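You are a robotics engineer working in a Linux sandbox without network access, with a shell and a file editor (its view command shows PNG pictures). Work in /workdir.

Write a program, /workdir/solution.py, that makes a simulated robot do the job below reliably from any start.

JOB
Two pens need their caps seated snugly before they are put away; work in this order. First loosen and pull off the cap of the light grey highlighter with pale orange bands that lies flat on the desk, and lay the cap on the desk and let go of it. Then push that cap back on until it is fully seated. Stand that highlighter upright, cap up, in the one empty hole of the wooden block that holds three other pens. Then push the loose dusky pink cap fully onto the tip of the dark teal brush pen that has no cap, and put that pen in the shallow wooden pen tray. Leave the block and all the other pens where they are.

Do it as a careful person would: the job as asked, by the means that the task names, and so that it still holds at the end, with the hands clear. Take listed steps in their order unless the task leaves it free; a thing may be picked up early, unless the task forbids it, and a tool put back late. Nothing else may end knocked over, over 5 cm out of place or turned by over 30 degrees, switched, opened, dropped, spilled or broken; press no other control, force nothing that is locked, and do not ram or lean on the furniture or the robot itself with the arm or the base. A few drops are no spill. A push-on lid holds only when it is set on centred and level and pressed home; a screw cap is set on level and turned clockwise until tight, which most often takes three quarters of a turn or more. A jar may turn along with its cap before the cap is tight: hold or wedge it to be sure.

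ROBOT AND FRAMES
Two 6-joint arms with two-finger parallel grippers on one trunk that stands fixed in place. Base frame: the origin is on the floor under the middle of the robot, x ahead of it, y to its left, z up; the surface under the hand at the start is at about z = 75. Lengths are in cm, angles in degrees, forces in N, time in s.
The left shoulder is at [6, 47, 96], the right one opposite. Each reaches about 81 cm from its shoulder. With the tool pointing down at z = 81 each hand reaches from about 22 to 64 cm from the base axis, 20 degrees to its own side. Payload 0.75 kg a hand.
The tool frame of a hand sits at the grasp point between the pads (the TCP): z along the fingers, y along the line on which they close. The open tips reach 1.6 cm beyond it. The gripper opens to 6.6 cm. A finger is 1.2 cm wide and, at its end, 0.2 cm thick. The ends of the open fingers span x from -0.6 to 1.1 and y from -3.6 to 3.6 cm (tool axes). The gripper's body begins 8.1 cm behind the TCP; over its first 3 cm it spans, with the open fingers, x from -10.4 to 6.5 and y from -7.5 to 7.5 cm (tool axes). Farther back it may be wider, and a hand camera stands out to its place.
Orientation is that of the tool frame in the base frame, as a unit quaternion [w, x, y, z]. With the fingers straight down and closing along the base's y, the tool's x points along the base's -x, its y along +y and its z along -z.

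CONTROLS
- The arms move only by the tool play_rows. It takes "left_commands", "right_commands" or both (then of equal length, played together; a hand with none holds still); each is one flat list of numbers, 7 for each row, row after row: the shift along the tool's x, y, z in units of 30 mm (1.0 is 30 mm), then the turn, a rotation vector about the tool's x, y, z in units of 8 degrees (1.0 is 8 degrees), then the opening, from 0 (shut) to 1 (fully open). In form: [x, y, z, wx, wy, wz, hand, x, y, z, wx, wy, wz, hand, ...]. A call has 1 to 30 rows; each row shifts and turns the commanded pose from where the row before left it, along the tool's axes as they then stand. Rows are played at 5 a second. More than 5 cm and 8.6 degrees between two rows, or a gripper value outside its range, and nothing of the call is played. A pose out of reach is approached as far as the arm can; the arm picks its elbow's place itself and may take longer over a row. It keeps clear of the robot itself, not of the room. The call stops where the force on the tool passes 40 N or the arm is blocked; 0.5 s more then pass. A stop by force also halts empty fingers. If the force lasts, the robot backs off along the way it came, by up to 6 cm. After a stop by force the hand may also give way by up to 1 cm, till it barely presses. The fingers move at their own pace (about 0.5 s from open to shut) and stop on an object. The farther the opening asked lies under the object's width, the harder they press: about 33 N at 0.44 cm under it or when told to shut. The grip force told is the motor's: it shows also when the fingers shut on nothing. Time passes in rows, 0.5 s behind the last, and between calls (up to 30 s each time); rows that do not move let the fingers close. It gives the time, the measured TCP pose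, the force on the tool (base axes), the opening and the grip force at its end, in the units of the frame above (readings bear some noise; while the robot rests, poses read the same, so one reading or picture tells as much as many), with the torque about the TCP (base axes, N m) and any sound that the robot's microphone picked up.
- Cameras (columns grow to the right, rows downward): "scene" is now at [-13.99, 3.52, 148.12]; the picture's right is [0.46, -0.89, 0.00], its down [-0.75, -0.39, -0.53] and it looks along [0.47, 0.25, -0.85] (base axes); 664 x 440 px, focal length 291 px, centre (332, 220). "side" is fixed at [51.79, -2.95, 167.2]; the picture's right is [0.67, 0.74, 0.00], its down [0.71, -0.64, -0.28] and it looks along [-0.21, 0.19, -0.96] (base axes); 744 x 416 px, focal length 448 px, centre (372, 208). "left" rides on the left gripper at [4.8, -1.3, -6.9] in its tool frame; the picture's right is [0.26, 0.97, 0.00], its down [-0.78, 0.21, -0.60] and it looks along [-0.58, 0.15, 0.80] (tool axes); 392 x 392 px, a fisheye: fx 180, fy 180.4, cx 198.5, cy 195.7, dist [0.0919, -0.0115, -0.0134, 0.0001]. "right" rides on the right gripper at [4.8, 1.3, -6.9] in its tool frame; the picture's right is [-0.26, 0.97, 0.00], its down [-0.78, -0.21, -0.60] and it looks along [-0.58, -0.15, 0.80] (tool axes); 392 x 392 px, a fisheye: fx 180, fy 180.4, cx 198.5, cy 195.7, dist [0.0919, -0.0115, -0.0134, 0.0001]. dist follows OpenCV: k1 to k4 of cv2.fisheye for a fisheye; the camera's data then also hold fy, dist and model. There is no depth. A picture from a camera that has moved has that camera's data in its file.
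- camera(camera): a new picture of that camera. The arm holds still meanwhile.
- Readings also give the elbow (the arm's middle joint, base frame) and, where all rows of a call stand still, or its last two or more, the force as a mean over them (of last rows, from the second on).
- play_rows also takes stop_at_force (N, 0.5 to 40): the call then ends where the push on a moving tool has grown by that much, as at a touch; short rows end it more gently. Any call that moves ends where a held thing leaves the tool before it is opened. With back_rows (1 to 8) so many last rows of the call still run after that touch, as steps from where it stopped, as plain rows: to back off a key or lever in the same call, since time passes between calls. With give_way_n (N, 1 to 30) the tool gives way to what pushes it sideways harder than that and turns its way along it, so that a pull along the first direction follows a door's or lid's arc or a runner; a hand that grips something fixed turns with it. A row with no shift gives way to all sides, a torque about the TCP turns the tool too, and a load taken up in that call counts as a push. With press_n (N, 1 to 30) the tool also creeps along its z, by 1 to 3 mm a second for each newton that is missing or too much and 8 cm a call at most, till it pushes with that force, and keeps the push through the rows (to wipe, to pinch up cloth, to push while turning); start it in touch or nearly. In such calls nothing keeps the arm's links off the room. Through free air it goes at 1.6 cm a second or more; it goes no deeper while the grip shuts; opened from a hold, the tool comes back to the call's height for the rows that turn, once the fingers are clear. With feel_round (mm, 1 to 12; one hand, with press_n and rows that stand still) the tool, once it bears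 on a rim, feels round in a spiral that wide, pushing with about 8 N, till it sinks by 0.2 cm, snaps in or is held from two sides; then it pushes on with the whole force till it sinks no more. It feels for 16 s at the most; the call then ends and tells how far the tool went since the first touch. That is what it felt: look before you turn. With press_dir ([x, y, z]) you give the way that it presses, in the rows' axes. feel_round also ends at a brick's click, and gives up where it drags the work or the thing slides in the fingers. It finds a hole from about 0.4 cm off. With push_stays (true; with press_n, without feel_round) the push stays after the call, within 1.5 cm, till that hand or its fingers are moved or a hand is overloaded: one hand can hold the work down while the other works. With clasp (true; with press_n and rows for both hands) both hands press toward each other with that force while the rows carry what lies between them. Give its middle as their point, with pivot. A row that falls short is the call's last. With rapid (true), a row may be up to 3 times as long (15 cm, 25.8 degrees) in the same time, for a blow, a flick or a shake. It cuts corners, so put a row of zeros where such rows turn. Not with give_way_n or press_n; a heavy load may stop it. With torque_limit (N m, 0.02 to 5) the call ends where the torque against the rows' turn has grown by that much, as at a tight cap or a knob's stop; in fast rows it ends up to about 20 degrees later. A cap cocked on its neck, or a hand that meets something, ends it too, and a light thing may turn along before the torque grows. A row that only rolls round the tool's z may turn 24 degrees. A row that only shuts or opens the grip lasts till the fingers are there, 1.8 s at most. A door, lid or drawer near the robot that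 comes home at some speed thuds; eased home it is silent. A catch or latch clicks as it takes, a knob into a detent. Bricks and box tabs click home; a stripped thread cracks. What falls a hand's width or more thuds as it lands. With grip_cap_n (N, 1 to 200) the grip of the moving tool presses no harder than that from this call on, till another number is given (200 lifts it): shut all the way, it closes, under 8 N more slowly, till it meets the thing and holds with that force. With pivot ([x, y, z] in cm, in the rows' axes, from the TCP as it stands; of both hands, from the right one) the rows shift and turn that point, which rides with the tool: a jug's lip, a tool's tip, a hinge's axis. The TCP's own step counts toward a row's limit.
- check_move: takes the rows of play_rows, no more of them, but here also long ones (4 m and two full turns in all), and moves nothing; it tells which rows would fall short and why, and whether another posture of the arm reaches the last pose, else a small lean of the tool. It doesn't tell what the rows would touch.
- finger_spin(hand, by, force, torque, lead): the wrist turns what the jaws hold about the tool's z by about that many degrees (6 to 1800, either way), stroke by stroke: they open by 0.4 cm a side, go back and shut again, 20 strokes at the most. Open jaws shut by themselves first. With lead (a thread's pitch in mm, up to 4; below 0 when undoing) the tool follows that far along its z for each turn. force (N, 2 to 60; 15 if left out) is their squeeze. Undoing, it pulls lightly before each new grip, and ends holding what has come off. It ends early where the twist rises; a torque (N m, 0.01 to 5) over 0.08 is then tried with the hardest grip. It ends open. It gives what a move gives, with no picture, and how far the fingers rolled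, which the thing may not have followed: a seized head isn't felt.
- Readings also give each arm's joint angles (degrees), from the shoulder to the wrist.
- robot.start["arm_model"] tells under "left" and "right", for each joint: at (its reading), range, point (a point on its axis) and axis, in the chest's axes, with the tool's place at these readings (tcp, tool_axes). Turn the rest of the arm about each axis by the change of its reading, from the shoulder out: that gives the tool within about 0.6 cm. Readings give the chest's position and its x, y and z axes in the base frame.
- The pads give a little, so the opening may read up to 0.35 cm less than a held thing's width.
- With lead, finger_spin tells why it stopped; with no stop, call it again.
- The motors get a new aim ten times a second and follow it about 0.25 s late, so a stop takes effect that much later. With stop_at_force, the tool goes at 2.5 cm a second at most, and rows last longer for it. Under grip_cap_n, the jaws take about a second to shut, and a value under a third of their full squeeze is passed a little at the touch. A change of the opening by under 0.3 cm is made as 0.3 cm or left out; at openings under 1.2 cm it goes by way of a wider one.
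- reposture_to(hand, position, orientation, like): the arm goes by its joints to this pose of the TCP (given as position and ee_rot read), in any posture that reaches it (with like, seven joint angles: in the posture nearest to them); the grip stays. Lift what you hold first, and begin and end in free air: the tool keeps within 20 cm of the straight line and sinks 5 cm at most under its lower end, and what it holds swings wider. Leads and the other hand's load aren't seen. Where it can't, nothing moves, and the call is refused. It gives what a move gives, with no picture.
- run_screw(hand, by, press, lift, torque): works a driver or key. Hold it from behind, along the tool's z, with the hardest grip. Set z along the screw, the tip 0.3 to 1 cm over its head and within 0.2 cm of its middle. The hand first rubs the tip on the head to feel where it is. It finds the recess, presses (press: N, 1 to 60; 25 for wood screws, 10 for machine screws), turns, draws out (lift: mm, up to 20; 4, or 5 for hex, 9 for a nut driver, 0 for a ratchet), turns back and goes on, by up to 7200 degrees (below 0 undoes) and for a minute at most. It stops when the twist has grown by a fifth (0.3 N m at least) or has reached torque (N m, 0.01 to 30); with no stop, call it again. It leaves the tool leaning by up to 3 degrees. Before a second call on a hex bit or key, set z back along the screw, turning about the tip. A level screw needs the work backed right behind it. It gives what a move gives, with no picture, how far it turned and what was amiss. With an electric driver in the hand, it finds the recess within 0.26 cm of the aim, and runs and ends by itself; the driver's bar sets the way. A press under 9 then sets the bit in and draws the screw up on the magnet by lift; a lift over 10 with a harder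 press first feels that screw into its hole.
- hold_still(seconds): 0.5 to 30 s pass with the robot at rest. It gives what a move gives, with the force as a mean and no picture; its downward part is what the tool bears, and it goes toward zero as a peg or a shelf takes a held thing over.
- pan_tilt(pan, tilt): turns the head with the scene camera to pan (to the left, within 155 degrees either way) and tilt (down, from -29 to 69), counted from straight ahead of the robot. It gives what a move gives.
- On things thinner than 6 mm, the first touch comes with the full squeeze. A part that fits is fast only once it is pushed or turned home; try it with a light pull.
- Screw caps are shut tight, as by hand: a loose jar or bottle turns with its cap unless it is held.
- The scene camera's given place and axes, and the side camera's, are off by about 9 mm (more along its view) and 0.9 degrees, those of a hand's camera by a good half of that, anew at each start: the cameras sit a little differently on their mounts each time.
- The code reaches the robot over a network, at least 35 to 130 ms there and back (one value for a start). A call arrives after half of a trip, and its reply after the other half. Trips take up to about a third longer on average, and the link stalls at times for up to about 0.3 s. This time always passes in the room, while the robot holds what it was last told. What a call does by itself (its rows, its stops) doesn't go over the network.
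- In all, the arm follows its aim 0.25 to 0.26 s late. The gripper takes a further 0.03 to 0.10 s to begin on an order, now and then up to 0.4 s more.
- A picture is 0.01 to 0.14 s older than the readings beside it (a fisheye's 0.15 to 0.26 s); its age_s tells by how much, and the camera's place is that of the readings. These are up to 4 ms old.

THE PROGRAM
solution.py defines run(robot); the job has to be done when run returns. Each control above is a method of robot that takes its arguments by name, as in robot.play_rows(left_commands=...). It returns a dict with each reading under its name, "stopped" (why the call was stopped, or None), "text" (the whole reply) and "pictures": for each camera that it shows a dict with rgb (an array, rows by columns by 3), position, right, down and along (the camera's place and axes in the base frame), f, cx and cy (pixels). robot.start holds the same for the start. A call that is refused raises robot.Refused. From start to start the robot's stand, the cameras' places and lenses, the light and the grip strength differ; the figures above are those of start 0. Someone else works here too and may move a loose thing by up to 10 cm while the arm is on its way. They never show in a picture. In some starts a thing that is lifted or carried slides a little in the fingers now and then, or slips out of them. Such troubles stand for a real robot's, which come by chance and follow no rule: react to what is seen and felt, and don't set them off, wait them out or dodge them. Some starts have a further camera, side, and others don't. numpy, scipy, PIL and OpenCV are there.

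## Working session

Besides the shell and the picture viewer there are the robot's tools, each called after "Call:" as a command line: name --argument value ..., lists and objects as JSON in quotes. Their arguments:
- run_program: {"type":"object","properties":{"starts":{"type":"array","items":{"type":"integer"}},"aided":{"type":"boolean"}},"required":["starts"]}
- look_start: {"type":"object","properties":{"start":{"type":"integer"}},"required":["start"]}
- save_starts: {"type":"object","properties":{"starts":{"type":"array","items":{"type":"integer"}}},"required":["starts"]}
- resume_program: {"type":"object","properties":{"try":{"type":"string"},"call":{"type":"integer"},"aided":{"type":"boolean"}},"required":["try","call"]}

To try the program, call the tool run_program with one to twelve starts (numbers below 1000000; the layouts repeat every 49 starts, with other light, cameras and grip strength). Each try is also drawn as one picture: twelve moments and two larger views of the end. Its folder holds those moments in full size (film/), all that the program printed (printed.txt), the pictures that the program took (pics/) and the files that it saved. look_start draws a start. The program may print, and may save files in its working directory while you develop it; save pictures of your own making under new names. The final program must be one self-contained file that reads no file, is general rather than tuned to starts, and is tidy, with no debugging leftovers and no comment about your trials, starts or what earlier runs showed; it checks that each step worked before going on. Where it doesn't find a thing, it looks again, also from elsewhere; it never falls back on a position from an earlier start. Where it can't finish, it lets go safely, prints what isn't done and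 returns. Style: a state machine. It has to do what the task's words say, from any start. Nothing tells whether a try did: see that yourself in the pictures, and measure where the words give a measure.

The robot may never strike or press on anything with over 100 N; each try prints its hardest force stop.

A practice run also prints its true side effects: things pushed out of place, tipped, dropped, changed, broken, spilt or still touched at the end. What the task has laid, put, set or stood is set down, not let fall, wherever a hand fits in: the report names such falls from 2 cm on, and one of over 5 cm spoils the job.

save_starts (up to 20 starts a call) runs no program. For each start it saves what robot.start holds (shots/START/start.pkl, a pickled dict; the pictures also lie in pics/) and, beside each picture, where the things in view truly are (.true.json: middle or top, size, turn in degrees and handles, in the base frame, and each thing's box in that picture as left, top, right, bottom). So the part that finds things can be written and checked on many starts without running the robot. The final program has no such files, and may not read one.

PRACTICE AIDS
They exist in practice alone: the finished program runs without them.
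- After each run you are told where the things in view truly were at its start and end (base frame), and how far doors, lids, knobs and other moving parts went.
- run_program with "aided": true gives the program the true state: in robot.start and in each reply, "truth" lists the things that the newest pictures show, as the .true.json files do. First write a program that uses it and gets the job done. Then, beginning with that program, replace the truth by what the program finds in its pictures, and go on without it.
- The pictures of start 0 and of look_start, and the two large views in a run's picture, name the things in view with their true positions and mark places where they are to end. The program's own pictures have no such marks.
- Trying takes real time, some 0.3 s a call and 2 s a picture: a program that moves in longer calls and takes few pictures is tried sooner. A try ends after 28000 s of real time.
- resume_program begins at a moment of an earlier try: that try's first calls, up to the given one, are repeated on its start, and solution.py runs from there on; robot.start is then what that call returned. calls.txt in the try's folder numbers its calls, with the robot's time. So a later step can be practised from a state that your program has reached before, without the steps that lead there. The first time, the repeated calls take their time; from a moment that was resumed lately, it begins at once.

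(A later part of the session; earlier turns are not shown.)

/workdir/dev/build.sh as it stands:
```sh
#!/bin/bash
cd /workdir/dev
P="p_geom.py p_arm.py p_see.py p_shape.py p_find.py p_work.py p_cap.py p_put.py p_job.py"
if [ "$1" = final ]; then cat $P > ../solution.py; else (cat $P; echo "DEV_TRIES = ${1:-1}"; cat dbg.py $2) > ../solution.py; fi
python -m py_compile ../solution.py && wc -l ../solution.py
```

Call:
run_program --starts '[39,42,45,48,103,255,1480,6021,70007,314159,500004,999983]'

```text
start 39: the program ran to its end; ended at 912 s after 410 calls; force stops 0; side effects: none; picture: runs/031_start39/film.png
truly, at the start (base frame, cm): apricot highlighter middle [54.2, -8.0, 75.6], turned -90.0 degrees; marker stand's hole top [52.0, -0.9, 75.4], turned -90.0 degrees; rose brush pen middle [54.0, 18.0, 75.5], turned -90.0 degrees; pen tray top [33.0, 21.0, 75.5], turned -90.0 degrees; blush highlighter cap middle [51.9, 1.7, 87.2], turned 0.0 degrees; sepia fineliner cap middle [51.9, 4.3, 87.2], turned 0.0 degrees; black fineliner cap middle [51.9, 6.9, 87.2], turned 0.0 degrees; rose pen cap middle [35.6, 2.0, 75.6], turned -90.0 degrees; blush highlighter middle [52.0, 1.7, 81.6], turned 0.0 degrees; sepia fineliner middle [52.0, 4.3, 81.6], turned 0.0 degrees; black fineliner middle [52.0, 6.9, 81.6], turned 0.0 degrees; marker stand middle [52.0, 3.0, 77.9], turned -90.0 degrees; eraser middle [25.0, -23.0, 75.6], turned -90.0 degrees; sky brush pen middle [32.5, 25.4, 76.0], turned -90.0 degrees; cocoa brush pen middle [32.6, 23.4, 76.0], turned -90.0 degrees; plum brush pen middle [32.7, 27.5, 76.0], turned -90.0 degrees
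truly, at the end (base frame, cm): apricot highlighter middle [52.0, -0.9, 81.6], turned 49.0 degrees; marker stand's hole top [52.0, -0.9, 75.4], turned -90.0 degrees; rose brush pen middle [33.5, 13.5, 76.1], turned -110.0 degrees; pen tray top [33.0, 21.0, 75.5], turned -90.0 degrees; moss brush pen middle [32.5, 31.6, 76.0], turned -90.0 degrees; coral brush pen middle [32.6, 29.5, 76.0], turned -90.0 degrees; moss pen cap middle [40.0, 31.6, 76.1], turned -90.0 degrees; plum brush pen middle [32.7, 27.5, 76.0], turned -90.0 degrees; coral pen cap middle [40.1, 29.5, 76.1], turned -90.0 degrees; sky brush pen middle [32.5, 25.4, 76.0], turned -90.0 degrees; plum pen cap middle [40.2, 27.5, 76.1], turned -90.0 degrees; cocoa brush pen middle [32.6, 23.4, 76.0], turned -90.0 degrees; sky pen cap middle [40.0, 25.4, 76.1], turned -90.0 degrees; eraser middle [25.0, -23.0, 75.6], turned -90.0 degrees; mist brush pen middle [32.7, 21.3, 76.0], turned -90.0 degrees; cocoa pen cap middle [40.1, 23.4, 76.1], turned -90.0 degrees
truly, parts that move: print key slides from 0 (shut) to 2 (open) mm: -0 at the start, -0 to -0 on the way, -0 at the end; label printer's power key slides from 0 (shut) to 2 (open) mm: -0 at the start, -0 to -0 on the way, -0 at the end; cassette flap turns from 0 (shut) to 110 (open) degrees: -0 at the start, -0 to -0 on the way, -0 at the end
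uncap: a move ended early: it led out of reach
uncap: a move ended early: it led out of reach
recover: a move ended early: it led out of reach

start 42: the program ran to its end; ended at 643 s after 318 calls; force stops 0; side effects: none; picture: runs/031_start42/film.png
truly, at the start (base frame, cm): apricot highlighter middle [54.2, -8.0, 75.6], turned -90.0 degrees; marker stand's hole top [52.0, -0.9, 75.4], turned -90.0 degrees; rose brush pen middle [54.1, 18.0, 75.5], turned -90.0 degrees; pen tray top [33.0, 21.0, 75.5], turned -90.0 degrees; black fineliner cap middle [51.9, 6.9, 87.2], turned 0.0 degrees; sepia fineliner cap middle [51.9, 4.3, 87.2], turned 0.0 degrees; blush highlighter cap middle [51.9, 1.7, 87.2], turned 0.0 degrees; brick brush pen middle [32.5, 19.3, 76.0], turned -90.0 degrees; rose pen cap middle [35.6, 2.0, 75.6], turned -90.0 degrees; mist brush pen middle [32.7, 21.3, 76.0], turned -90.0 degrees; cocoa brush pen middle [32.6, 23.4, 76.0], turned -90.0 degrees; pen tray middle [33.0, 21.0, 75.8], turned -90.0 degrees; brick pen cap middle [40.0, 19.3, 76.1], turned -90.0 degrees; sky brush pen middle [32.5, 25.4, 76.0], turned -90.0 degrees; mist pen cap middle [40.2, 21.3, 76.1], turned -90.0 degrees; cocoa pen cap middle [40.1, 23.4, 76.1], turned -90.0 degrees
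truly, at the end (base frame, cm): apricot highlighter middle [51.9, -0.9, 81.6], turned -15.0 degrees; marker stand's hole top [51.9, -1.0, 75.4], turned -91.0 degrees; rose brush pen middle [33.7, 13.1, 76.1], turned -110.0 degrees; pen tray top [33.0, 21.0, 75.5], turned -90.0 degrees; moss brush pen middle [32.5, 31.6, 76.0], turned -90.0 degrees; coral brush pen middle [32.6, 29.5, 76.0], turned -90.0 degrees; moss pen cap middle [40.0, 31.6, 76.1], turned -90.0 degrees; plum brush pen middle [32.7, 27.5, 76.0], turned -90.0 degrees; coral pen cap middle [40.1, 29.5, 76.1], turned -90.0 degrees; sky brush pen middle [32.5, 25.4, 76.0], turned -90.0 degrees; plum pen cap middle [40.2, 27.5, 76.1], turned -90.0 degrees; cocoa brush pen middle [32.6, 23.4, 76.0], turned -90.0 degrees; sky pen cap middle [40.0, 25.4, 76.1], turned -90.0 degrees; eraser middle [25.0, -23.0, 75.6], turned -90.0 degrees; mist brush pen middle [32.7, 21.3, 76.0], turned -90.0 degrees; cocoa pen cap middle [40.1, 23.4, 76.1], turned -90.0 degrees
truly, parts that move: print key slides from 0 (shut) to 2 (open) mm: -0 at the start, -0 to -0 on the way, -0 at the end; label printer's power key slides from 0 (shut) to 2 (open) mm: -0 at the start, -0 to -0 on the way, -0 at the end; cassette flap turns from 0 (shut) to 110 (open) degrees: -0 at the start, -0 to -0 on the way, -0 at the end

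start 45: the program ran to its end; ended at 631 s after 304 calls; force stops 0; side effects: none; picture: runs/031_start45/film.png
truly, at the start (base frame, cm): apricot highlighter middle [54.2, -8.0, 75.6], turned -90.0 degrees; marker stand's hole top [52.0, -0.9, 75.4], turned -90.0 degrees; rose brush pen middle [54.1, 18.0, 75.5], turned -90.0 degrees; pen tray top [33.0, 21.0, 75.5], turned -90.0 degrees; blush highlighter cap middle [51.9, 1.7, 87.2], turned 0.0 degrees; sepia fineliner cap middle [51.9, 4.3, 87.2], turned 0.0 degrees; eraser middle [25.0, -23.0, 75.6], turned -90.0 degrees; rose pen cap middle [35.6, 2.0, 75.6], turned -90.0 degrees; black fineliner cap middle [51.9, 6.9, 87.2], turned 0.0 degrees; blush highlighter middle [52.0, 1.7, 81.6], turned 0.0 degrees; brick brush pen middle [32.5, 19.3, 76.0], turned -90.0 degrees; mist brush pen middle [32.7, 21.3, 76.0], turned -90.0 degrees; cocoa brush pen middle [32.6, 23.4, 76.0], turned -90.0 degrees; misspelt label middle [49.5, -19.0, 75.0], turned -66.0 degrees; pen tray middle [33.0, 21.0, 75.8], turned -90.0 degrees; sky brush pen middle [32.5, 25.4, 76.0], turned -90.0 degrees
truly, at the end (base frame, cm): apricot highlighter middle [52.3, -1.0, 81.6], turned 18.0 degrees; marker stand's hole top [52.2, -0.9, 75.4], turned -89.0 degrees; rose brush pen middle [32.5, 13.3, 76.1], turned 109.0 degrees; pen tray top [33.0, 21.0, 75.5], turned -90.0 degrees; moss brush pen middle [32.5, 31.6, 76.0], turned -90.0 degrees; coral brush pen middle [32.6, 29.5, 76.0], turned -90.0 degrees; moss pen cap middle [40.0, 31.6, 76.1], turned -90.0 degrees; plum brush pen middle [32.7, 27.5, 76.0], turned -90.0 degrees; coral pen cap middle [40.1, 29.5, 76.1], turned -90.0 degrees; sky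 brush pen middle [32.5, 25.4, 76.0], turned -90.0 degrees; plum pen cap middle [40.2, 27.5, 76.1], turned -90.0 degrees; cocoa brush pen middle [32.6, 23.4, 76.0], turned -90.0 degrees; sky pen cap middle [40.0, 25.4, 76.1], turned -90.0 degrees; eraser middle [25.0, -23.0, 75.6], turned -90.0 degrees; mist brush pen middle [32.7, 21.3, 76.0], turned -90.0 degrees; cocoa pen cap middle [40.1, 23.4, 76.1], turned -90.0 degrees
truly, parts that move: print key slides from 0 (shut) to 2 (open) mm: -0 at the start, -0 to -0 on the way, -0 at the end; cassette flap turns from 0 (shut) to 110 (open) degrees: -0 at the start, -0 to -0 on the way, -0 at the end; label printer's power key slides from 0 (shut) to 2 (open) mm: -0 at the start, -0 to -0 on the way, -0 at the end

start 48: the program ran to its end; ended at 649 s after 335 calls; force stops 0; side effects: none; picture: runs/031_start48/film.png
truly, at the start (base frame, cm): apricot highlighter middle [54.2, -8.0, 75.6], turned -90.0 degrees; marker stand's hole top [52.0, -0.9, 75.4], turned -90.0 degrees; rose brush pen middle [54.0, 18.0, 75.5], turned -90.0 degrees; pen tray top [33.0, 21.0, 75.5], turned -90.0 degrees; sky pen cap middle [40.0, 25.4, 76.1], turned -90.0 degrees; plum pen cap middle [40.2, 27.5, 76.1], turned -90.0 degrees; cocoa pen cap middle [40.1, 23.4, 76.1], turned -90.0 degrees; coral pen cap middle [40.1, 29.5, 76.1], turned -90.0 degrees; mist pen cap middle [40.2, 21.3, 76.1], turned -90.0 degrees; moss pen cap middle [40.0, 31.6, 76.1], turned -90.0 degrees; brick pen cap middle [40.0, 19.3, 76.1], turned -90.0 degrees; black fineliner cap middle [51.9, 6.9, 87.2], turned 0.0 degrees; plum brush pen middle [32.7, 27.5, 76.0], turned -90.0 degrees; sky brush pen middle [32.5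, 25.4, 76.0], turned -90.0 degrees; cocoa brush pen middle [32.6, 23.4, 76.0], turned -90.0 degrees; coral brush pen middle [32.6, 29.5, 76.0], turned -90.0 degrees
truly, at the end (base frame, cm): apricot highlighter middle [52.3, -0.7, 81.6], turned 20.0 degrees; marker stand's hole top [52.2, -0.8, 75.4], turned -89.0 degrees; rose brush pen middle [33.6, 13.3, 76.1], turned -109.0 degrees; pen tray top [33.0, 21.0, 75.5], turned -90.0 degrees; moss brush pen middle [32.5, 31.6, 76.0], turned -90.0 degrees; coral brush pen middle [32.6, 29.5, 76.0], turned -90.0 degrees; moss pen cap middle [40.0, 31.6, 76.1], turned -90.0 degrees; plum brush pen middle [32.7, 27.5, 76.0], turned -90.0 degrees; coral pen cap middle [40.1, 29.5, 76.1], turned -90.0 degrees; sky brush pen middle [32.5, 25.4, 76.0], turned -90.0 degrees; plum pen cap middle [40.2, 27.5, 76.1], turned -90.0 degrees; cocoa brush pen middle [32.6, 23.4, 76.0], turned -90.0 degrees; sky pen cap middle [40.0, 25.4, 76.1], turned -90.0 degrees; eraser middle [25.0, -23.0, 75.6], turned -90.0 degrees; mist brush pen middle [32.7, 21.3, 76.0], turned -90.0 degrees; cocoa pen cap middle [40.1, 23.4, 76.1], turned -90.0 degrees
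truly, parts that move: print key slides from 0 (shut) to 2 (open) mm: -0 at the start, -0 to -0 on the way, -0 at the end; label printer's power key slides from 0 (shut) to 2 (open) mm: -0 at the start, -0 to -0 on the way, -0 at the end; cassette flap turns from 0 (shut) to 110 (open) degrees: -0 at the start, -0 to -0 on the way, -0 at the end

start 103: the program ran to its end; ended at 640 s after 309 calls; force stops 0; side effects: none; picture: runs/031_start103/film.png
truly, at the start (base frame, cm): apricot highlighter middle [54.2, -8.0, 75.6], turned -90.0 degrees; marker stand's hole top [52.0, -0.9, 75.4], turned -90.0 degrees; rose brush pen middle [54.0, 18.0, 75.5], turned -90.0 degrees; pen tray top [33.0, 21.0, 75.5], turned -90.0 degrees; moss pen cap middle [40.0, 31.6, 76.1], turned -90.0 degrees; coral pen cap middle [40.1, 29.5, 76.1], turned -90.0 degrees; plum pen cap middle [40.2, 27.5, 76.1], turned -90.0 degrees; sky pen cap middle [40.0, 25.4, 76.1], turned -90.0 degrees; cocoa pen cap middle [40.1, 23.4, 76.1], turned -90.0 degrees; bookmark ribbon middle [51.9, 41.1, 75.1], its own corners [[55.2, 41.6, 75.6], [55.0, 42.5, 75.6], [48.6, 40.6, 75.0], [48.9, 39.8, 75.0]], 100% lying open; mist pen cap middle [40.2, 21.3, 76.1], turned -90.0 degrees; blush highlighter cap middle [51.9, 1.7, 87.2], turned 0.0 degrees; brick pen cap middle [40.0, 19.3, 76.1], turned -90.0 degrees; eraser middle [25.0, -23.0, 75.6], turned -90.0 degrees; moss brush pen middle [32.5, 31.6, 76.0], turned -90.0 degrees; rose pen cap middle [35.6, 2.0, 75.6], turned -90.0 degrees
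truly, at the end (base frame, cm): apricot highlighter middle [52.0, -1.0, 81.6], turned -9.0 degrees; marker stand's hole top [52.0, -0.9, 75.4], turned -90.0 degrees; rose brush pen middle [33.1, 13.6, 76.1], turned -70.0 degrees; pen tray top [33.0, 21.0, 75.5], turned -90.0 degrees; moss brush pen middle [32.5, 31.6, 76.0], turned -90.0 degrees; coral brush pen middle [32.6, 29.5, 76.0], turned -90.0 degrees; moss pen cap middle [40.0, 31.6, 76.1], turned -90.0 degrees; plum brush pen middle [32.7, 27.5, 76.0], turned -90.0 degrees; coral pen cap middle [40.1, 29.5, 76.1], turned -90.0 degrees; sky brush pen middle [32.5, 25.4, 76.0], turned -90.0 degrees; plum pen cap middle [40.2, 27.5, 76.1], turned -90.0 degrees; cocoa brush pen middle [32.6, 23.4, 76.0], turned -90.0 degrees; sky pen cap middle [40.0, 25.4, 76.1], turned -90.0 degrees; mist brush pen middle [32.7, 21.3, 76.0], turned -90.0 degrees; eraser middle [25.0, -23.0, 75.6], turned -90.0 degrees; cocoa pen cap middle [40.1, 23.4, 76.1], turned -90.0 degrees
truly, parts that move: print key slides from 0 (shut) to 2 (open) mm: -0 at the start, -0 to -0 on the way, -0 at the end; label printer's power key slides from 0 (shut) to 2 (open) mm: -0 at the start, -0 to -0 on the way, -0 at the end; cassette flap turns from 0 (shut) to 110 (open) degrees: -0 at the start, -0 to -0 on the way, -0 at the end

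start 255: the program ran to its end; ended at 870 s after 404 calls; force stops 0; side effects: none; picture: runs/031_start255/film.png
truly, at the start (base frame, cm): apricot highlighter middle [54.2, -13.0, 75.6], turned -90.0 degrees; marker stand's hole top [52.0, -5.9, 75.4], turned -90.0 degrees; rose brush pen middle [54.0, 13.0, 75.5], turned -90.0 degrees; pen tray top [33.0, 16.0, 75.5], turned -90.0 degrees; brick brush pen middle [32.5, 14.3, 76.0], turned -90.0 degrees; mist brush pen middle [32.7, 16.3, 76.0], turned -90.0 degrees; black fineliner cap middle [51.9, 1.9, 87.2], turned 0.0 degrees; cocoa brush pen middle [32.6, 18.4, 76.0], turned -90.0 degrees; pen tray middle [33.0, 16.0, 75.8], turned -90.0 degrees; sky brush pen middle [32.5, 20.4, 76.0], turned -90.0 degrees; brick pen cap middle [40.0, 14.3, 76.1], turned -90.0 degrees; mist pen cap middle [40.2, 16.3, 76.1], turned -90.0 degrees; plum brush pen middle [32.7, 22.5, 76.0], turned -90.0 degrees; sepia fineliner cap middle [51.9, -0.7, 87.2], turned 0.0 degrees; cocoa pen cap middle [40.1, 18.4, 76.1], turned -90.0 degrees; sky pen cap middle [40.0, 20.4, 76.1], turned -90.0 degrees
truly, at the end (base frame, cm): apricot highlighter middle [52.5, -6.1, 81.6], turned -25.0 degrees; marker stand's hole top [52.4, -6.0, 75.4], turned -88.0 degrees; rose brush pen middle [47.7, 31.2, 75.5], turned 32.0 degrees; pen tray top [33.0, 16.0, 75.5], turned -90.0 degrees; moss brush pen middle [32.5, 26.6, 76.0], turned -90.0 degrees; eraser middle [25.0, -28.0, 75.6], turned -90.0 degrees; coral brush pen middle [32.6, 24.5, 76.0], turned -90.0 degrees; moss pen cap middle [40.0, 26.6, 76.1], turned -90.0 degrees; plum brush pen middle [32.7, 22.5, 76.0], turned -90.0 degrees; coral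 pen cap middle [40.1, 24.5, 76.1], turned -90.0 degrees; sky brush pen middle [32.5, 20.4, 76.0], turned -90.0 degrees; plum pen cap middle [40.2, 22.5, 76.1], turned -90.0 degrees; cocoa brush pen middle [32.6, 18.4, 76.0], turned -90.0 degrees; sky pen cap middle [40.0, 20.4, 76.1], turned -90.0 degrees; bookmark ribbon middle [51.9, 36.1, 75.1], its own corners [[55.2, 36.6, 75.6], [55.0, 37.5, 75.6], [48.6, 35.6, 75.0], [48.9, 34.8, 75.0]], 100% lying open; cocoa pen cap middle [40.1, 18.4, 76.1], turned -90.0 degrees
truly, parts that move: print key slides from 0 (shut) to 2 (open) mm: -0 at the start, -0 to -0 on the way, -0 at the end; label printer's power key slides from 0 (shut) to 2 (open) mm: -0 at the start, -0 to -0 on the way, -0 at the end; cassette flap turns from 0 (shut) to 110 (open) degrees: -0 at the start, -0 to -0 on the way, -0 at the end
cap_brush: the brush pen slipped out of the fingers
cap_brush: the fingers missed the pink cap
recover: the brush pen does not lie where it was seen
cap_brush: the brush pen does not lie where it was seen
cap_brush: the brush pen does not lie where it was seen
cap_brush: the brush pen does not lie where it was seen
Not done: push the pink cap onto the brush pen; put the brush pen in the tray; see that the brush pen lies in the tray; see that the highlighter still stands

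start 1480: the program ran to its end; ended at 974 s after 469 calls; force stops 1, the hardest at 40 N; side effects: none; picture: runs/031_start1480/film.png
truly, at the start (base frame, cm): apricot highlighter middle [54.2, -13.0, 75.6], turned -90.0 degrees; marker stand's hole top [52.0, -5.9, 75.4], turned -90.0 degrees; rose brush pen middle [54.0, 13.0, 75.5], turned -90.0 degrees; pen tray top [33.0, 16.0, 75.5], turned -90.0 degrees; sky pen cap middle [40.0, 20.4, 76.1], turned -90.0 degrees; sky brush pen middle [32.5, 20.4, 76.0], turned -90.0 degrees; cocoa pen cap middle [40.1, 18.4, 76.1], turned -90.0 degrees; cocoa brush pen middle [32.6, 18.4, 76.0], turned -90.0 degrees; plum pen cap middle [40.2, 22.5, 76.1], turned -90.0 degrees; plum brush pen middle [32.7, 22.5, 76.0], turned -90.0 degrees; mist pen cap middle [40.2, 16.3, 76.1], turned -90.0 degrees; mist brush pen middle [32.7, 16.3, 76.0], turned -90.0 degrees; coral pen cap middle [40.1, 24.5, 76.1], turned -90.0 degrees; coral brush pen middle [32.6, 24.5, 76.0], turned -90.0 degrees; brick pen cap middle [40.0, 14.3, 76.1], turned -90.0 degrees; moss pen cap middle [40.0, 26.6, 76.1], turned -90.0 degrees
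truly, at the end (base frame, cm): apricot highlighter middle [52.0, -6.0, 81.6], turned -7.0 degrees; marker stand's hole top [52.0, -5.9, 75.4], turned -90.0 degrees; rose brush pen middle [33.4, 8.8, 76.0], turned 49.0 degrees; pen tray top [33.0, 16.0, 75.5], turned -90.0 degrees; moss brush pen middle [32.5, 26.6, 76.0], turned -90.0 degrees; eraser middle [25.0, -28.0, 75.6], turned -90.0 degrees; coral brush pen middle [32.6, 24.5, 76.0], turned -90.0 degrees; moss pen cap middle [40.0, 26.6, 76.1], turned -90.0 degrees; plum brush pen middle [32.7, 22.5, 76.0], turned -90.0 degrees; coral pen cap middle [40.1, 24.5, 76.1], turned -90.0 degrees; sky brush pen middle [32.5, 20.4, 76.0], turned -90.0 degrees; plum pen cap middle [40.2, 22.5, 76.1], turned -90.0 degrees; cocoa brush pen middle [32.6, 18.4, 76.0], turned -90.0 degrees; sky pen cap middle [40.0, 20.4, 76.1], turned -90.0 degrees; bookmark ribbon middle [51.9, 36.1, 75.1], its own corners [[55.2, 36.6, 75.6], [55.0, 37.4, 75.6], [48.6, 35.6, 75.0], [48.9, 34.8, 75.0]], 100% lying open; cocoa pen cap middle [40.1, 18.4, 76.1], turned -90.0 degrees
truly, parts that move: print key slides from 0 (shut) to 2 (open) mm: -0 at the start, -0 to -0 on the way, -0 at the end; label printer's power key slides from 0 (shut) to 2 (open) mm: -0 at the start, -0 to -0 on the way, -0 at the end; cassette flap turns from 0 (shut) to 110 (open) degrees: -0 at the start, -0 to -0 on the way, -0 at the end
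recap: a move ended early: stopped in row 1 (left hand): the force on the tool passed its limit at 40 N (the readings are from after the stop); the commanded pose is now the measured one
cap_brush: the brush pen slipped out of the fingers

start 6021: the program ran to its end; ended at 698 s after 357 calls; force stops 0; side effects: none; picture: runs/031_start6021/film.png
truly, at the start (base frame, cm): apricot highlighter middle [54.2, -8.0, 75.6], turned -90.0 degrees; marker stand's hole top [52.0, -0.9, 75.4], turned -90.0 degrees; rose brush pen middle [54.1, 18.0, 75.5], turned -90.0 degrees; pen tray top [33.0, 21.0, 75.5], turned -90.0 degrees; coral pen cap middle [40.1, 29.5, 76.1], turned -90.0 degrees; moss pen cap middle [40.0, 31.6, 76.1], turned -90.0 degrees; plum pen cap middle [40.2, 27.5, 76.1], turned -90.0 degrees; sky pen cap middle [40.0, 25.4, 76.1], turned -90.0 degrees; cocoa pen cap middle [40.1, 23.4, 76.1], turned -90.0 degrees; mist pen cap middle [40.2, 21.3, 76.1], turned -90.0 degrees; coral brush pen middle [32.6, 29.5, 76.0], turned -90.0 degrees; moss brush pen middle [32.5, 31.6, 76.0], turned -90.0 degrees; plum brush pen middle [32.7, 27.5, 76.0], turned -90.0 degrees; sky brush pen middle [32.5, 25.4, 76.0], turned -90.0 degrees; brick pen cap middle [40.0, 19.3, 76.1], turned -90.0 degrees; cocoa brush pen middle [32.6, 23.4, 76.0], turned -90.0 degrees
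truly, at the end (base frame, cm): apricot highlighter middle [51.9, -1.0, 81.6], turned -5.0 degrees; marker stand's hole top [51.9, -0.9, 75.4], turned -91.0 degrees; rose brush pen middle [33.6, 13.8, 76.1], turned -70.0 degrees; pen tray top [33.0, 21.0, 75.5], turned -90.0 degrees; moss brush pen middle [32.5, 31.6, 76.0], turned -90.0 degrees; coral brush pen middle [32.6, 29.5, 76.0], turned -90.0 degrees; moss pen cap middle [40.0, 31.6, 76.1], turned -90.0 degrees; plum brush pen middle [32.7, 27.5, 76.0], turned -90.0 degrees; coral pen cap middle [40.1, 29.5, 76.1], turned -90.0 degrees; sky brush pen middle [32.5, 25.4, 76.0], turned -90.0 degrees; plum pen cap middle [40.2, 27.5, 76.1], turned -90.0 degrees; cocoa brush pen middle [32.6, 23.4, 76.0], turned -90.0 degrees; sky pen cap middle [40.0, 25.4, 76.1], turned -90.0 degrees; eraser middle [25.0, -23.0, 75.6], turned -90.0 degrees; mist brush pen middle [32.7, 21.3, 76.0], turned -90.0 degrees; cocoa pen cap middle [40.1, 23.4, 76.1], turned -90.0 degrees
truly, parts that move: print key slides from 0 (shut) to 2 (open) mm: -0 at the start, -0 to -0 on the way, -0 at the end; label printer's power key slides from 0 (shut) to 2 (open) mm: -0 at the start, -0 to -0 on the way, -0 at the end; cassette flap turns from 0 (shut) to 110 (open) degrees: -0 at the start, -0 to -0 on the way, -0 at the end

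start 70007: the program ran to its end; ended at 662 s after 326 calls; force stops 0; side effects: none; picture: runs/031_start70007/film.png
truly, at the start (base frame, cm): apricot highlighter middle [54.2, -8.0, 75.6], turned -90.0 degrees; marker stand's hole top [52.0, -0.9, 75.4], turned -90.0 degrees; rose brush pen middle [54.1, 18.0, 75.5], turned -90.0 degrees; pen tray top [33.0, 21.0, 75.5], turned -90.0 degrees; blush highlighter cap middle [51.9, 1.7, 87.2], turned 0.0 degrees; eraser middle [25.0, -23.0, 75.6], turned -90.0 degrees; rose pen cap middle [35.6, 2.0, 75.6], turned -90.0 degrees; sepia fineliner cap middle [51.9, 4.3, 87.2], turned 0.0 degrees; misspelt label middle [49.5, -19.0, 75.0], turned -66.0 degrees; black fineliner cap middle [51.9, 6.9, 87.2], turned 0.0 degrees; blush highlighter middle [52.0, 1.7, 81.6], turned 0.0 degrees; label printer's power key middle [56.6, -18.4, 78.8], slid to -0.0 (shut 0.0, open 0.2); sepia fineliner middle [52.0, 4.3, 81.6], turned 0.0 degrees; cocoa brush pen middle [32.6, 23.4, 76.0], turned -90.0 degrees; print key middle [56.6, -23.2, 78.8], slid to -0.0 (shut 0.0, open 0.2); sky brush pen middle [32.5, 25.4, 76.0], turned -90.0 degrees
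truly, at the end (base frame, cm): apricot highlighter middle [52.2, -0.8, 81.6], turned -9.0 degrees; marker stand's hole top [52.1, -0.8, 75.4], turned -89.0 degrees; rose brush pen middle [33.1, 13.6, 76.1], turned -71.0 degrees; pen tray top [33.0, 21.0, 75.5], turned -90.0 degrees; moss brush pen middle [32.5, 31.6, 76.0], turned -90.0 degrees; coral brush pen middle [32.6, 29.5, 76.0], turned -90.0 degrees; plum brush pen middle [32.7, 27.5, 76.0], turned -90.0 degrees; moss pen cap middle [40.0, 31.6, 76.1], turned -90.0 degrees; coral pen cap middle [40.1, 29.5, 76.1], turned -90.0 degrees; sky brush pen middle [32.5, 25.4, 76.0], turned -90.0 degrees; plum pen cap middle [40.2, 27.5, 76.1], turned -90.0 degrees; cocoa brush pen middle [32.6, 23.4, 76.0], turned -90.0 degrees; sky pen cap middle [40.0, 25.4, 76.1], turned -90.0 degrees; eraser middle [25.0, -23.0, 75.6], turned -90.0 degrees; mist brush pen middle [32.7, 21.3, 76.0], turned -90.0 degrees; cocoa pen cap middle [40.1, 23.4, 76.1], turned -90.0 degrees
truly, parts that move: label printer's power key slides from 0 (shut) to 2 (open) mm: -0 at the start, -0 to -0 on the way, -0 at the end; print key slides from 0 (shut) to 2 (open) mm: -0 at the start, -0 to -0 on the way, -0 at the end; cassette flap turns from 0 (shut) to 110 (open) degrees: -0 at the start, -0 to -0 on the way, -0 at the end

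start 314159: the program ran to its end; ended at 670 s after 326 calls; force stops 0; side effects: none; picture: runs/031_start314159/film.png
truly, at the start (base frame, cm): apricot highlighter middle [54.2, -8.0, 75.6], turned -90.0 degrees; marker stand's hole top [52.0, -0.9, 75.4], turned -90.0 degrees; rose brush pen middle [54.0, 18.0, 75.5], turned -90.0 degrees; pen tray top [33.0, 21.0, 75.5], turned -90.0 degrees; black fineliner cap middle [51.9, 6.9, 87.2], turned 0.0 degrees; sepia fineliner cap middle [51.9, 4.3, 87.2], turned 0.0 degrees; mist brush pen middle [32.7, 21.3, 76.0], turned -90.0 degrees; cocoa brush pen middle [32.6, 23.4, 76.0], turned -90.0 degrees; mist pen cap middle [40.2, 21.3, 76.1], turned -90.0 degrees; brick brush pen middle [32.5, 19.3, 76.0], turned -90.0 degrees; brick pen cap middle [40.0, 19.3, 76.1], turned -90.0 degrees; cocoa pen cap middle [40.1, 23.4, 76.1], turned -90.0 degrees; sky brush pen middle [32.5, 25.4, 76.0], turned -90.0 degrees; sky pen cap middle [40.0, 25.4, 76.1], turned -90.0 degrees; pen tray middle [33.0, 21.0, 75.8], turned -90.0 degrees; plum brush pen middle [32.7, 27.5, 76.0], turned -90.0 degrees
truly, at the end (base frame, cm): apricot highlighter middle [52.1, -1.1, 81.6], turned -11.0 degrees; marker stand's hole top [52.0, -1.0, 75.4], turned -90.0 degrees; rose brush pen middle [33.6, 13.3, 76.1], turned -110.0 degrees; pen tray top [33.0, 21.0, 75.5], turned -90.0 degrees; moss brush pen middle [32.5, 31.6, 76.0], turned -90.0 degrees; coral brush pen middle [32.6, 29.5, 76.0], turned -90.0 degrees; plum brush pen middle [32.7, 27.5, 76.0], turned -90.0 degrees; moss pen cap middle [40.0, 31.6, 76.1], turned -90.0 degrees; coral pen cap middle [40.1, 29.5, 76.1], turned -90.0 degrees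; sky brush pen middle [32.5, 25.4, 76.0], turned -90.0 degrees; plum pen cap middle [40.2, 27.5, 76.1], turned -90.0 degrees; cocoa brush pen middle [32.6, 23.4, 76.0], turned -90.0 degrees; sky pen cap middle [40.0, 25.4, 76.1], turned -90.0 degrees; eraser middle [25.0, -23.0, 75.6], turned -90.0 degrees; mist brush pen middle [32.7, 21.3, 76.0], turned -90.0 degrees; cocoa pen cap middle [40.1, 23.4, 76.1], turned -90.0 degrees
truly, parts that move: print key slides from 0 (shut) to 2 (open) mm: -0 at the start, -0 to -0 on the way, -0 at the end; label printer's power key slides from 0 (shut) to 2 (open) mm: -0 at the start, -0 to -0 on the way, -0 at the end; cassette flap turns from 0 (shut) to 110 (open) degrees: -0 at the start, -0 to -0 on the way, -0 at the end

start 500004: the program ran to its end; ended at 650 s after 336 calls; force stops 0; side effects: none; picture: runs/031_start500004/film.png
truly, at the start (base frame, cm): apricot highlighter middle [54.2, -8.0, 75.6], turned -90.0 degrees; marker stand's hole top [52.0, -0.9, 75.4], turned -90.0 degrees; rose brush pen middle [54.1, 18.0, 75.5], turned -90.0 degrees; pen tray top [33.0, 21.0, 75.5], turned -90.0 degrees; moss pen cap middle [40.0, 31.6, 76.1], turned -90.0 degrees; coral pen cap middle [40.1, 29.5, 76.1], turned -90.0 degrees; plum pen cap middle [40.2, 27.5, 76.1], turned -90.0 degrees; sky pen cap middle [40.0, 25.4, 76.1], turned -90.0 degrees; cocoa pen cap middle [40.1, 23.4, 76.1], turned -90.0 degrees; mist pen cap middle [40.2, 21.3, 76.1], turned -90.0 degrees; bookmark ribbon middle [51.9, 41.1, 75.1], its own corners [[55.2, 41.6, 75.6], [55.0, 42.4, 75.6], [48.6, 40.6, 75.0], [48.9, 39.8, 75.0]], 100% lying open; brick pen cap middle [40.0, 19.3, 76.1], turned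 -90.0 degrees; moss brush pen middle [32.5, 31.6, 76.0], turned -90.0 degrees; coral brush pen middle [32.6, 29.5, 76.0], turned -90.0 degrees; plum brush pen middle [32.7, 27.5, 76.0], turned -90.0 degrees; sky brush pen middle [32.5, 25.4, 76.0], turned -90.0 degrees
truly, at the end (base frame, cm): apricot highlighter middle [52.4, -1.2, 81.6], turned -35.0 degrees; marker stand's hole top [52.3, -1.1, 75.4], turned -88.0 degrees; rose brush pen middle [33.7, 13.5, 76.1], turned -109.0 degrees; pen tray top [33.0, 21.0, 75.5], turned -90.0 degrees; moss brush pen middle [32.5, 31.6, 76.0], turned -90.0 degrees; coral brush pen middle [32.6, 29.5, 76.0], turned -90.0 degrees; moss pen cap middle [40.0, 31.6, 76.1], turned -90.0 degrees; plum brush pen middle [32.7, 27.5, 76.0], turned -90.0 degrees; coral pen cap middle [40.1, 29.5, 76.1], turned -90.0 degrees; sky brush pen middle [32.5, 25.4, 76.0], turned -90.0 degrees; plum pen cap middle [40.2, 27.5, 76.1], turned -90.0 degrees; cocoa brush pen middle [32.6, 23.4, 76.0], turned -90.0 degrees; sky pen cap middle [40.0, 25.4, 76.1], turned -90.0 degrees; eraser middle [25.0, -23.0, 75.6], turned -90.0 degrees; mist brush pen middle [32.7, 21.3, 76.0], turned -90.0 degrees; cocoa pen cap middle [40.1, 23.4, 76.1], turned -90.0 degrees
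truly, parts that move: print key slides from 0 (shut) to 2 (open) mm: -0 at the start, -0 to -0 on the way, -0 at the end; label printer's power key slides from 0 (shut) to 2 (open) mm: -0 at the start, -0 to -0 on the way, -0 at the end; cassette flap turns from 0 (shut) to 110 (open) degrees: -0 at the start, -0 to -0 on the way, -0 at the end

start 999983: the program ran to its end; ended at 692 s after 350 calls; force stops 0; side effects: none; picture: runs/031_start999983/film.png
truly, at the start (base frame, cm): apricot highlighter middle [54.2, -8.0, 75.6], turned -90.0 degrees; marker stand's hole top [52.0, -0.9, 75.4], turned -90.0 degrees; rose brush pen middle [54.1, 18.0, 75.5], turned -90.0 degrees; pen tray top [33.0, 21.0, 75.5], turned -90.0 degrees; blush highlighter cap middle [51.9, 1.7, 87.2], turned 0.0 degrees; sepia fineliner cap middle [51.9, 4.3, 87.2], turned 0.0 degrees; black fineliner cap middle [51.9, 6.9, 87.2], turned 0.0 degrees; rose pen cap middle [35.6, 2.0, 75.6], turned -90.0 degrees; mist brush pen middle [32.7, 21.3, 76.0], turned -90.0 degrees; cocoa brush pen middle [32.6, 23.4, 76.0], turned -90.0 degrees; cocoa pen cap middle [40.1, 23.4, 76.1], turned -90.0 degrees; mist pen cap middle [40.2, 21.3, 76.1], turned -90.0 degrees; sky brush pen middle [32.5, 25.4, 76.0], turned -90.0 degrees; sky pen cap middle [40.0, 25.4, 76.1], turned -90.0 degrees; brick brush pen middle [32.5, 19.3, 76.0], turned -90.0 degrees; brick pen cap middle [40.0, 19.3, 76.1], turned -90.0 degrees
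truly, at the end (base frame, cm): apricot highlighter middle [52.2, -0.9, 81.6], turned -14.0 degrees; marker stand's hole top [52.1, -0.9, 75.4], turned -89.0 degrees; rose brush pen middle [32.7, 13.0, 76.1], turned 108.0 degrees; pen tray top [33.0, 21.0, 75.5], turned -90.0 degrees; moss brush pen middle [32.5, 31.6, 76.0], turned -90.0 degrees; coral brush pen middle [32.6, 29.5, 76.0], turned -90.0 degrees; moss pen cap middle [40.0, 31.6, 76.1], turned -90.0 degrees; plum brush pen middle [32.7, 27.5, 76.0], turned -90.0 degrees; coral pen cap middle [40.1, 29.5, 76.1], turned -90.0 degrees; sky brush pen middle [32.5, 25.4, 76.0], turned -90.0 degrees; plum pen cap middle [40.2, 27.5, 76.1], turned -90.0 degrees; cocoa brush pen middle [32.6, 23.4, 76.0], turned -90.0 degrees; sky pen cap middle [40.0, 25.4, 76.1], turned -90.0 degrees; eraser middle [25.0, -23.0, 75.6], turned -90.0 degrees; mist brush pen middle [32.7, 21.3, 76.0], turned -90.0 degrees; cocoa pen cap middle [40.1, 23.4, 76.1], turned -90.0 degrees
truly, parts that move: print key slides from 0 (shut) to 2 (open) mm: -0 at the start, -0 to -0 on the way, -0 at the end; label printer's power key slides from 0 (shut) to 2 (open) mm: -0 at the start, -0 to -0 on the way, -0 at the end; cassette flap turns from 0 (shut) to 110 (open) degrees: -0 at the start, -0 to -0 on the way, -0 at the end
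```

```bash
cd /workdir/runs; for s in 1480 255; do ls 031_start$s/pics/*scene.png | tr '\n' ' '; echo; done; python - <<'EOF'
import cv2,glob,numpy as np
ims=[]
for s in (1480,255):
    f=sorted(glob.glob(f'/workdir/runs/031_start{s}/pics/*_scene.png'))
    for g in (f[-2],f[-1]):
        im=cv2.imread(g)[100:320,170:500]; im=cv2.resize(im,None,fx=2,fy=2,interpolation=cv2.INTER_CUBIC); cv2.putText(im,g[14:],(4,16),0,.5,(0,0,255),1); ims.append(im)
cv2.imwrite('/workdir/m.png',np.vstack([np.hstack(ims[:2]),np.hstack(ims[2:])]))
EOF
```

```text
031_start1480/pics/000_scene.png 031_start1480/pics/007_scene.png 031_start1480/pics/141_scene.png 031_start1480/pics/288_scene.png 031_start1480/pics/386_scene.png 031_start1480/pics/392_scene.png 031_start1480/pics/512_scene.png 
031_start255/pics/000_scene.png 031_start255/pics/008_scene.png 031_start255/pics/244_scene.png 031_start255/pics/351_scene.png 031_start255/pics/356_scene.png 031_start255/pics/428_scene.png 031_start255/pics/437_scene.png 031_start255/pics/446_scene.png 
```

View /workdir/m.png

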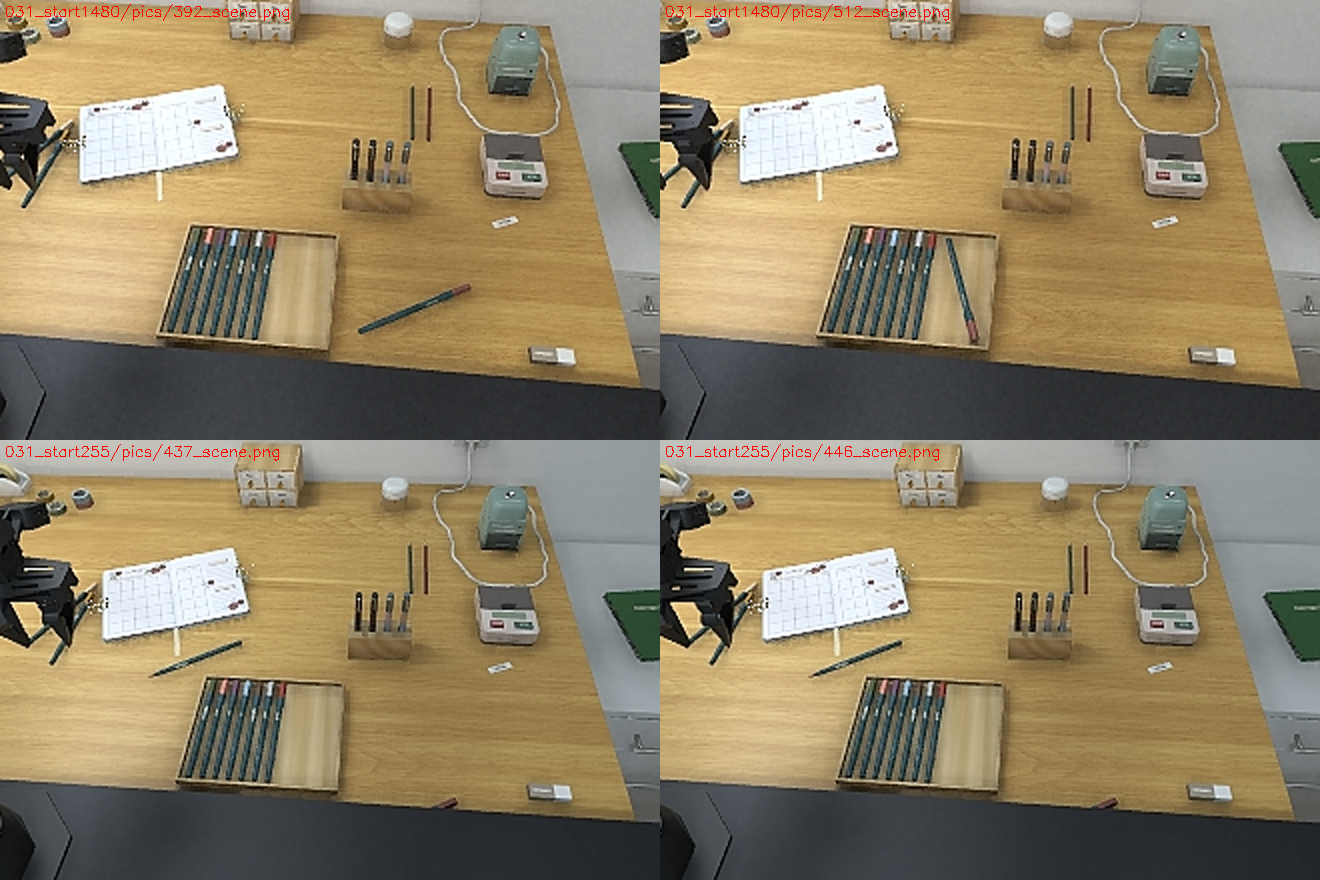

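```bash
cd /workdir/dev; cp ../solution.py final_v1.py; ./build.sh 6; head -5 ../runs/031_start255/calls.txt | cut -c1-200
```

```text
2012 ../solution.py
1 5.2 s play_rows
2 5.2 s camera
3 11.0 s play_rows
4 11.0 s camera
5 12.5 s pan_tilt
```

Call:
run_program --starts '[39,255,1480]' --aided true

```text
start 39: the program ran to its end; ended at 786 s after 366 calls; force stops 0; side effects: none; picture: runs/032_start39/film.png
truly, at the start (base frame, cm): apricot highlighter middle [54.2, -8.0, 75.6], turned -90.0 degrees; marker stand's hole top [52.0, -0.9, 75.4], turned -90.0 degrees; rose brush pen middle [54.0, 18.0, 75.5], turned -90.0 degrees; pen tray top [33.0, 21.0, 75.5], turned -90.0 degrees; blush highlighter cap middle [51.9, 1.7, 87.2], turned 0.0 degrees; sepia fineliner cap middle [51.9, 4.3, 87.2], turned 0.0 degrees; black fineliner cap middle [51.9, 6.9, 87.2], turned 0.0 degrees; rose pen cap middle [35.6, 2.0, 75.6], turned -90.0 degrees; blush highlighter middle [52.0, 1.7, 81.6], turned 0.0 degrees; sepia fineliner middle [52.0, 4.3, 81.6], turned 0.0 degrees; black fineliner middle [52.0, 6.9, 81.6], turned 0.0 degrees; marker stand middle [52.0, 3.0, 77.9], turned -90.0 degrees; eraser middle [25.0, -23.0, 75.6], turned -90.0 degrees; sky brush pen middle [32.5, 25.4, 76.0], turned -90.0 degrees; cocoa brush pen middle [32.6, 23.4, 76.0], turned -90.0 degrees; plum brush pen middle [32.7, 27.5, 76.0], turned -90.0 degrees
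truly, at the end (base frame, cm): apricot highlighter middle [51.7, -1.1, 81.6], turned -33.0 degrees; marker stand's hole top [51.8, -1.0, 75.4], turned -91.0 degrees; rose brush pen middle [33.9, 13.6, 76.1], turned -110.0 degrees; pen tray top [33.0, 21.0, 75.5], turned -90.0 degrees; moss brush pen middle [32.5, 31.6, 76.0], turned -90.0 degrees; coral brush pen middle [32.6, 29.5, 76.0], turned -90.0 degrees; moss pen cap middle [40.0, 31.6, 76.1], turned -90.0 degrees; plum brush pen middle [32.7, 27.5, 76.0], turned -90.0 degrees; coral pen cap middle [40.1, 29.5, 76.1], turned -90.0 degrees; sky brush pen middle [32.5, 25.4, 76.0], turned -90.0 degrees; plum pen cap middle [40.2, 27.5, 76.1], turned -90.0 degrees; cocoa brush pen middle [32.6, 23.4, 76.0], turned -90.0 degrees; sky pen cap middle [40.0, 25.4, 76.1], turned -90.0 degrees; eraser middle [25.0, -23.0, 75.6], turned -90.0 degrees; mist brush pen middle [32.7, 21.3, 76.0], turned -90.0 degrees; cocoa pen cap middle [40.1, 23.4, 76.1], turned -90.0 degrees
truly, parts that move: print key slides from 0 (shut) to 2 (open) mm: -0 at the start, -0 to -0 on the way, -0 at the end; label printer's power key slides from 0 (shut) to 2 (open) mm: -0 at the start, -0 to -0 on the way, -0 at the end; cassette flap turns from 0 (shut) to 110 (open) degrees: -0 at the start, -0 to -0 on the way, -0 at the end
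uncap: a move ended early: it led out of reach

start 255: the program ran to its end; ended at 661 s after 326 calls; force stops 0; side effects: none; picture: runs/032_start255/film.png
truly, at the start (base frame, cm): apricot highlighter middle [54.2, -13.0, 75.6], turned -90.0 degrees; marker stand's hole top [52.0, -5.9, 75.4], turned -90.0 degrees; rose brush pen middle [54.0, 13.0, 75.5], turned -90.0 degrees; pen tray top [33.0, 16.0, 75.5], turned -90.0 degrees; brick brush pen middle [32.5, 14.3, 76.0], turned -90.0 degrees; mist brush pen middle [32.7, 16.3, 76.0], turned -90.0 degrees; black fineliner cap middle [51.9, 1.9, 87.2], turned 0.0 degrees; cocoa brush pen middle [32.6, 18.4, 76.0], turned -90.0 degrees; pen tray middle [33.0, 16.0, 75.8], turned -90.0 degrees; sky brush pen middle [32.5, 20.4, 76.0], turned -90.0 degrees; brick pen cap middle [40.0, 14.3, 76.1], turned -90.0 degrees; mist pen cap middle [40.2, 16.3, 76.1], turned -90.0 degrees; plum brush pen middle [32.7, 22.5, 76.0], turned -90.0 degrees; sepia fineliner cap middle [51.9, -0.7, 87.2], turned 0.0 degrees; cocoa pen cap middle [40.1, 18.4, 76.1], turned -90.0 degrees; sky pen cap middle [40.0, 20.4, 76.1], turned -90.0 degrees
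truly, at the end (base frame, cm): apricot highlighter middle [52.1, -6.0, 81.6], turned 0.0 degrees; marker stand's hole top [52.0, -5.9, 75.4], turned -90.0 degrees; rose brush pen middle [33.2, 6.3, 76.6], turned -109.0 degrees; pen tray top [33.0, 16.0, 75.5], turned -90.0 degrees; moss brush pen middle [32.5, 26.6, 76.0], turned -90.0 degrees; eraser middle [25.0, -28.0, 75.6], turned -90.0 degrees; coral brush pen middle [32.6, 24.5, 76.0], turned -90.0 degrees; moss pen cap middle [40.0, 26.6, 76.1], turned -90.0 degrees; plum brush pen middle [32.7, 22.5, 76.0], turned -90.0 degrees; coral pen cap middle [40.1, 24.5, 76.1], turned -90.0 degrees; sky brush pen middle [32.5, 20.4, 76.0], turned -90.0 degrees; plum pen cap middle [40.2, 22.5, 76.1], turned -90.0 degrees; cocoa brush pen middle [32.6, 18.4, 76.0], turned -90.0 degrees; sky pen cap middle [40.0, 20.4, 76.1], turned -90.0 degrees; bookmark ribbon middle [51.9, 36.1, 75.1], its own corners [[55.2, 36.6, 75.6], [55.0, 37.5, 75.6], [48.6, 35.6, 75.0], [48.9, 34.8, 75.0]], 100% lying open; mist brush pen middle [32.7, 16.3, 76.0], turned -90.0 degrees
truly, parts that move: print key slides from 0 (shut) to 2 (open) mm: -0 at the start, -0 to -0 on the way, -0 at the end; label printer's power key slides from 0 (shut) to 2 (open) mm: -0 at the start, -0 to -0 on the way, -0 at the end; cassette flap turns from 0 (shut) to 110 (open) degrees: -0 at the start, -0 to -0 on the way, -0 at the end

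start 1480: the program ran to its end; ended at 620 s after 296 calls; force stops 0; side effects: none; picture: runs/032_start1480/film.png
truly, at the start (base frame, cm): apricot highlighter middle [54.2, -13.0, 75.6], turned -90.0 degrees; marker stand's hole top [52.0, -5.9, 75.4], turned -90.0 degrees; rose brush pen middle [54.0, 13.0, 75.5], turned -90.0 degrees; pen tray top [33.0, 16.0, 75.5], turned -90.0 degrees; sky pen cap middle [40.0, 20.4, 76.1], turned -90.0 degrees; sky brush pen middle [32.5, 20.4, 76.0], turned -90.0 degrees; cocoa pen cap middle [40.1, 18.4, 76.1], turned -90.0 degrees; cocoa brush pen middle [32.6, 18.4, 76.0], turned -90.0 degrees; plum pen cap middle [40.2, 22.5, 76.1], turned -90.0 degrees; plum brush pen middle [32.7, 22.5, 76.0], turned -90.0 degrees; mist pen cap middle [40.2, 16.3, 76.1], turned -90.0 degrees; mist brush pen middle [32.7, 16.3, 76.0], turned -90.0 degrees; coral pen cap middle [40.1, 24.5, 76.1], turned -90.0 degrees; coral brush pen middle [32.6, 24.5, 76.0], turned -90.0 degrees; brick pen cap middle [40.0, 14.3, 76.1], turned -90.0 degrees; moss pen cap middle [40.0, 26.6, 76.1], turned -90.0 degrees
truly, at the end (base frame, cm): apricot highlighter middle [51.8, -5.9, 81.6], turned -6.0 degrees; marker stand's hole top [51.9, -5.9, 75.4], turned -90.0 degrees; rose brush pen middle [33.7, 8.7, 76.1], turned -109.0 degrees; pen tray top [33.0, 16.0, 75.5], turned -90.0 degrees; moss brush pen middle [32.5, 26.6, 76.0], turned -90.0 degrees; eraser middle [25.0, -28.0, 75.6], turned -90.0 degrees; coral brush pen middle [32.6, 24.5, 76.0], turned -90.0 degrees; moss pen cap middle [40.0, 26.6, 76.1], turned -90.0 degrees; plum brush pen middle [32.7, 22.5, 76.0], turned -90.0 degrees; coral pen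 cap middle [40.1, 24.5, 76.1], turned -90.0 degrees; sky brush pen middle [32.5, 20.4, 76.0], turned -90.0 degrees; plum pen cap middle [40.2, 22.5, 76.1], turned -90.0 degrees; cocoa brush pen middle [32.6, 18.4, 76.0], turned -90.0 degrees; sky pen cap middle [40.0, 20.4, 76.1], turned -90.0 degrees; bookmark ribbon middle [51.9, 36.1, 75.1], its own corners [[55.2, 36.6, 75.6], [55.0, 37.4, 75.6], [48.6, 35.6, 75.0], [48.9, 34.8, 75.0]], 100% lying open; mist brush pen middle [32.7, 16.3, 76.0], turned -90.0 degrees
truly, parts that move: print key slides from 0 (shut) to 2 (open) mm: -0 at the start, -0 to -0 on the way, -0 at the end; label printer's power key slides from 0 (shut) to 2 (open) mm: -0 at the start, -0 to -0 on the way, -0 at the end; cassette flap turns from 0 (shut) to 110 (open) degrees: -0 at the start, -0 to -0 on the way, -0 at the end
```

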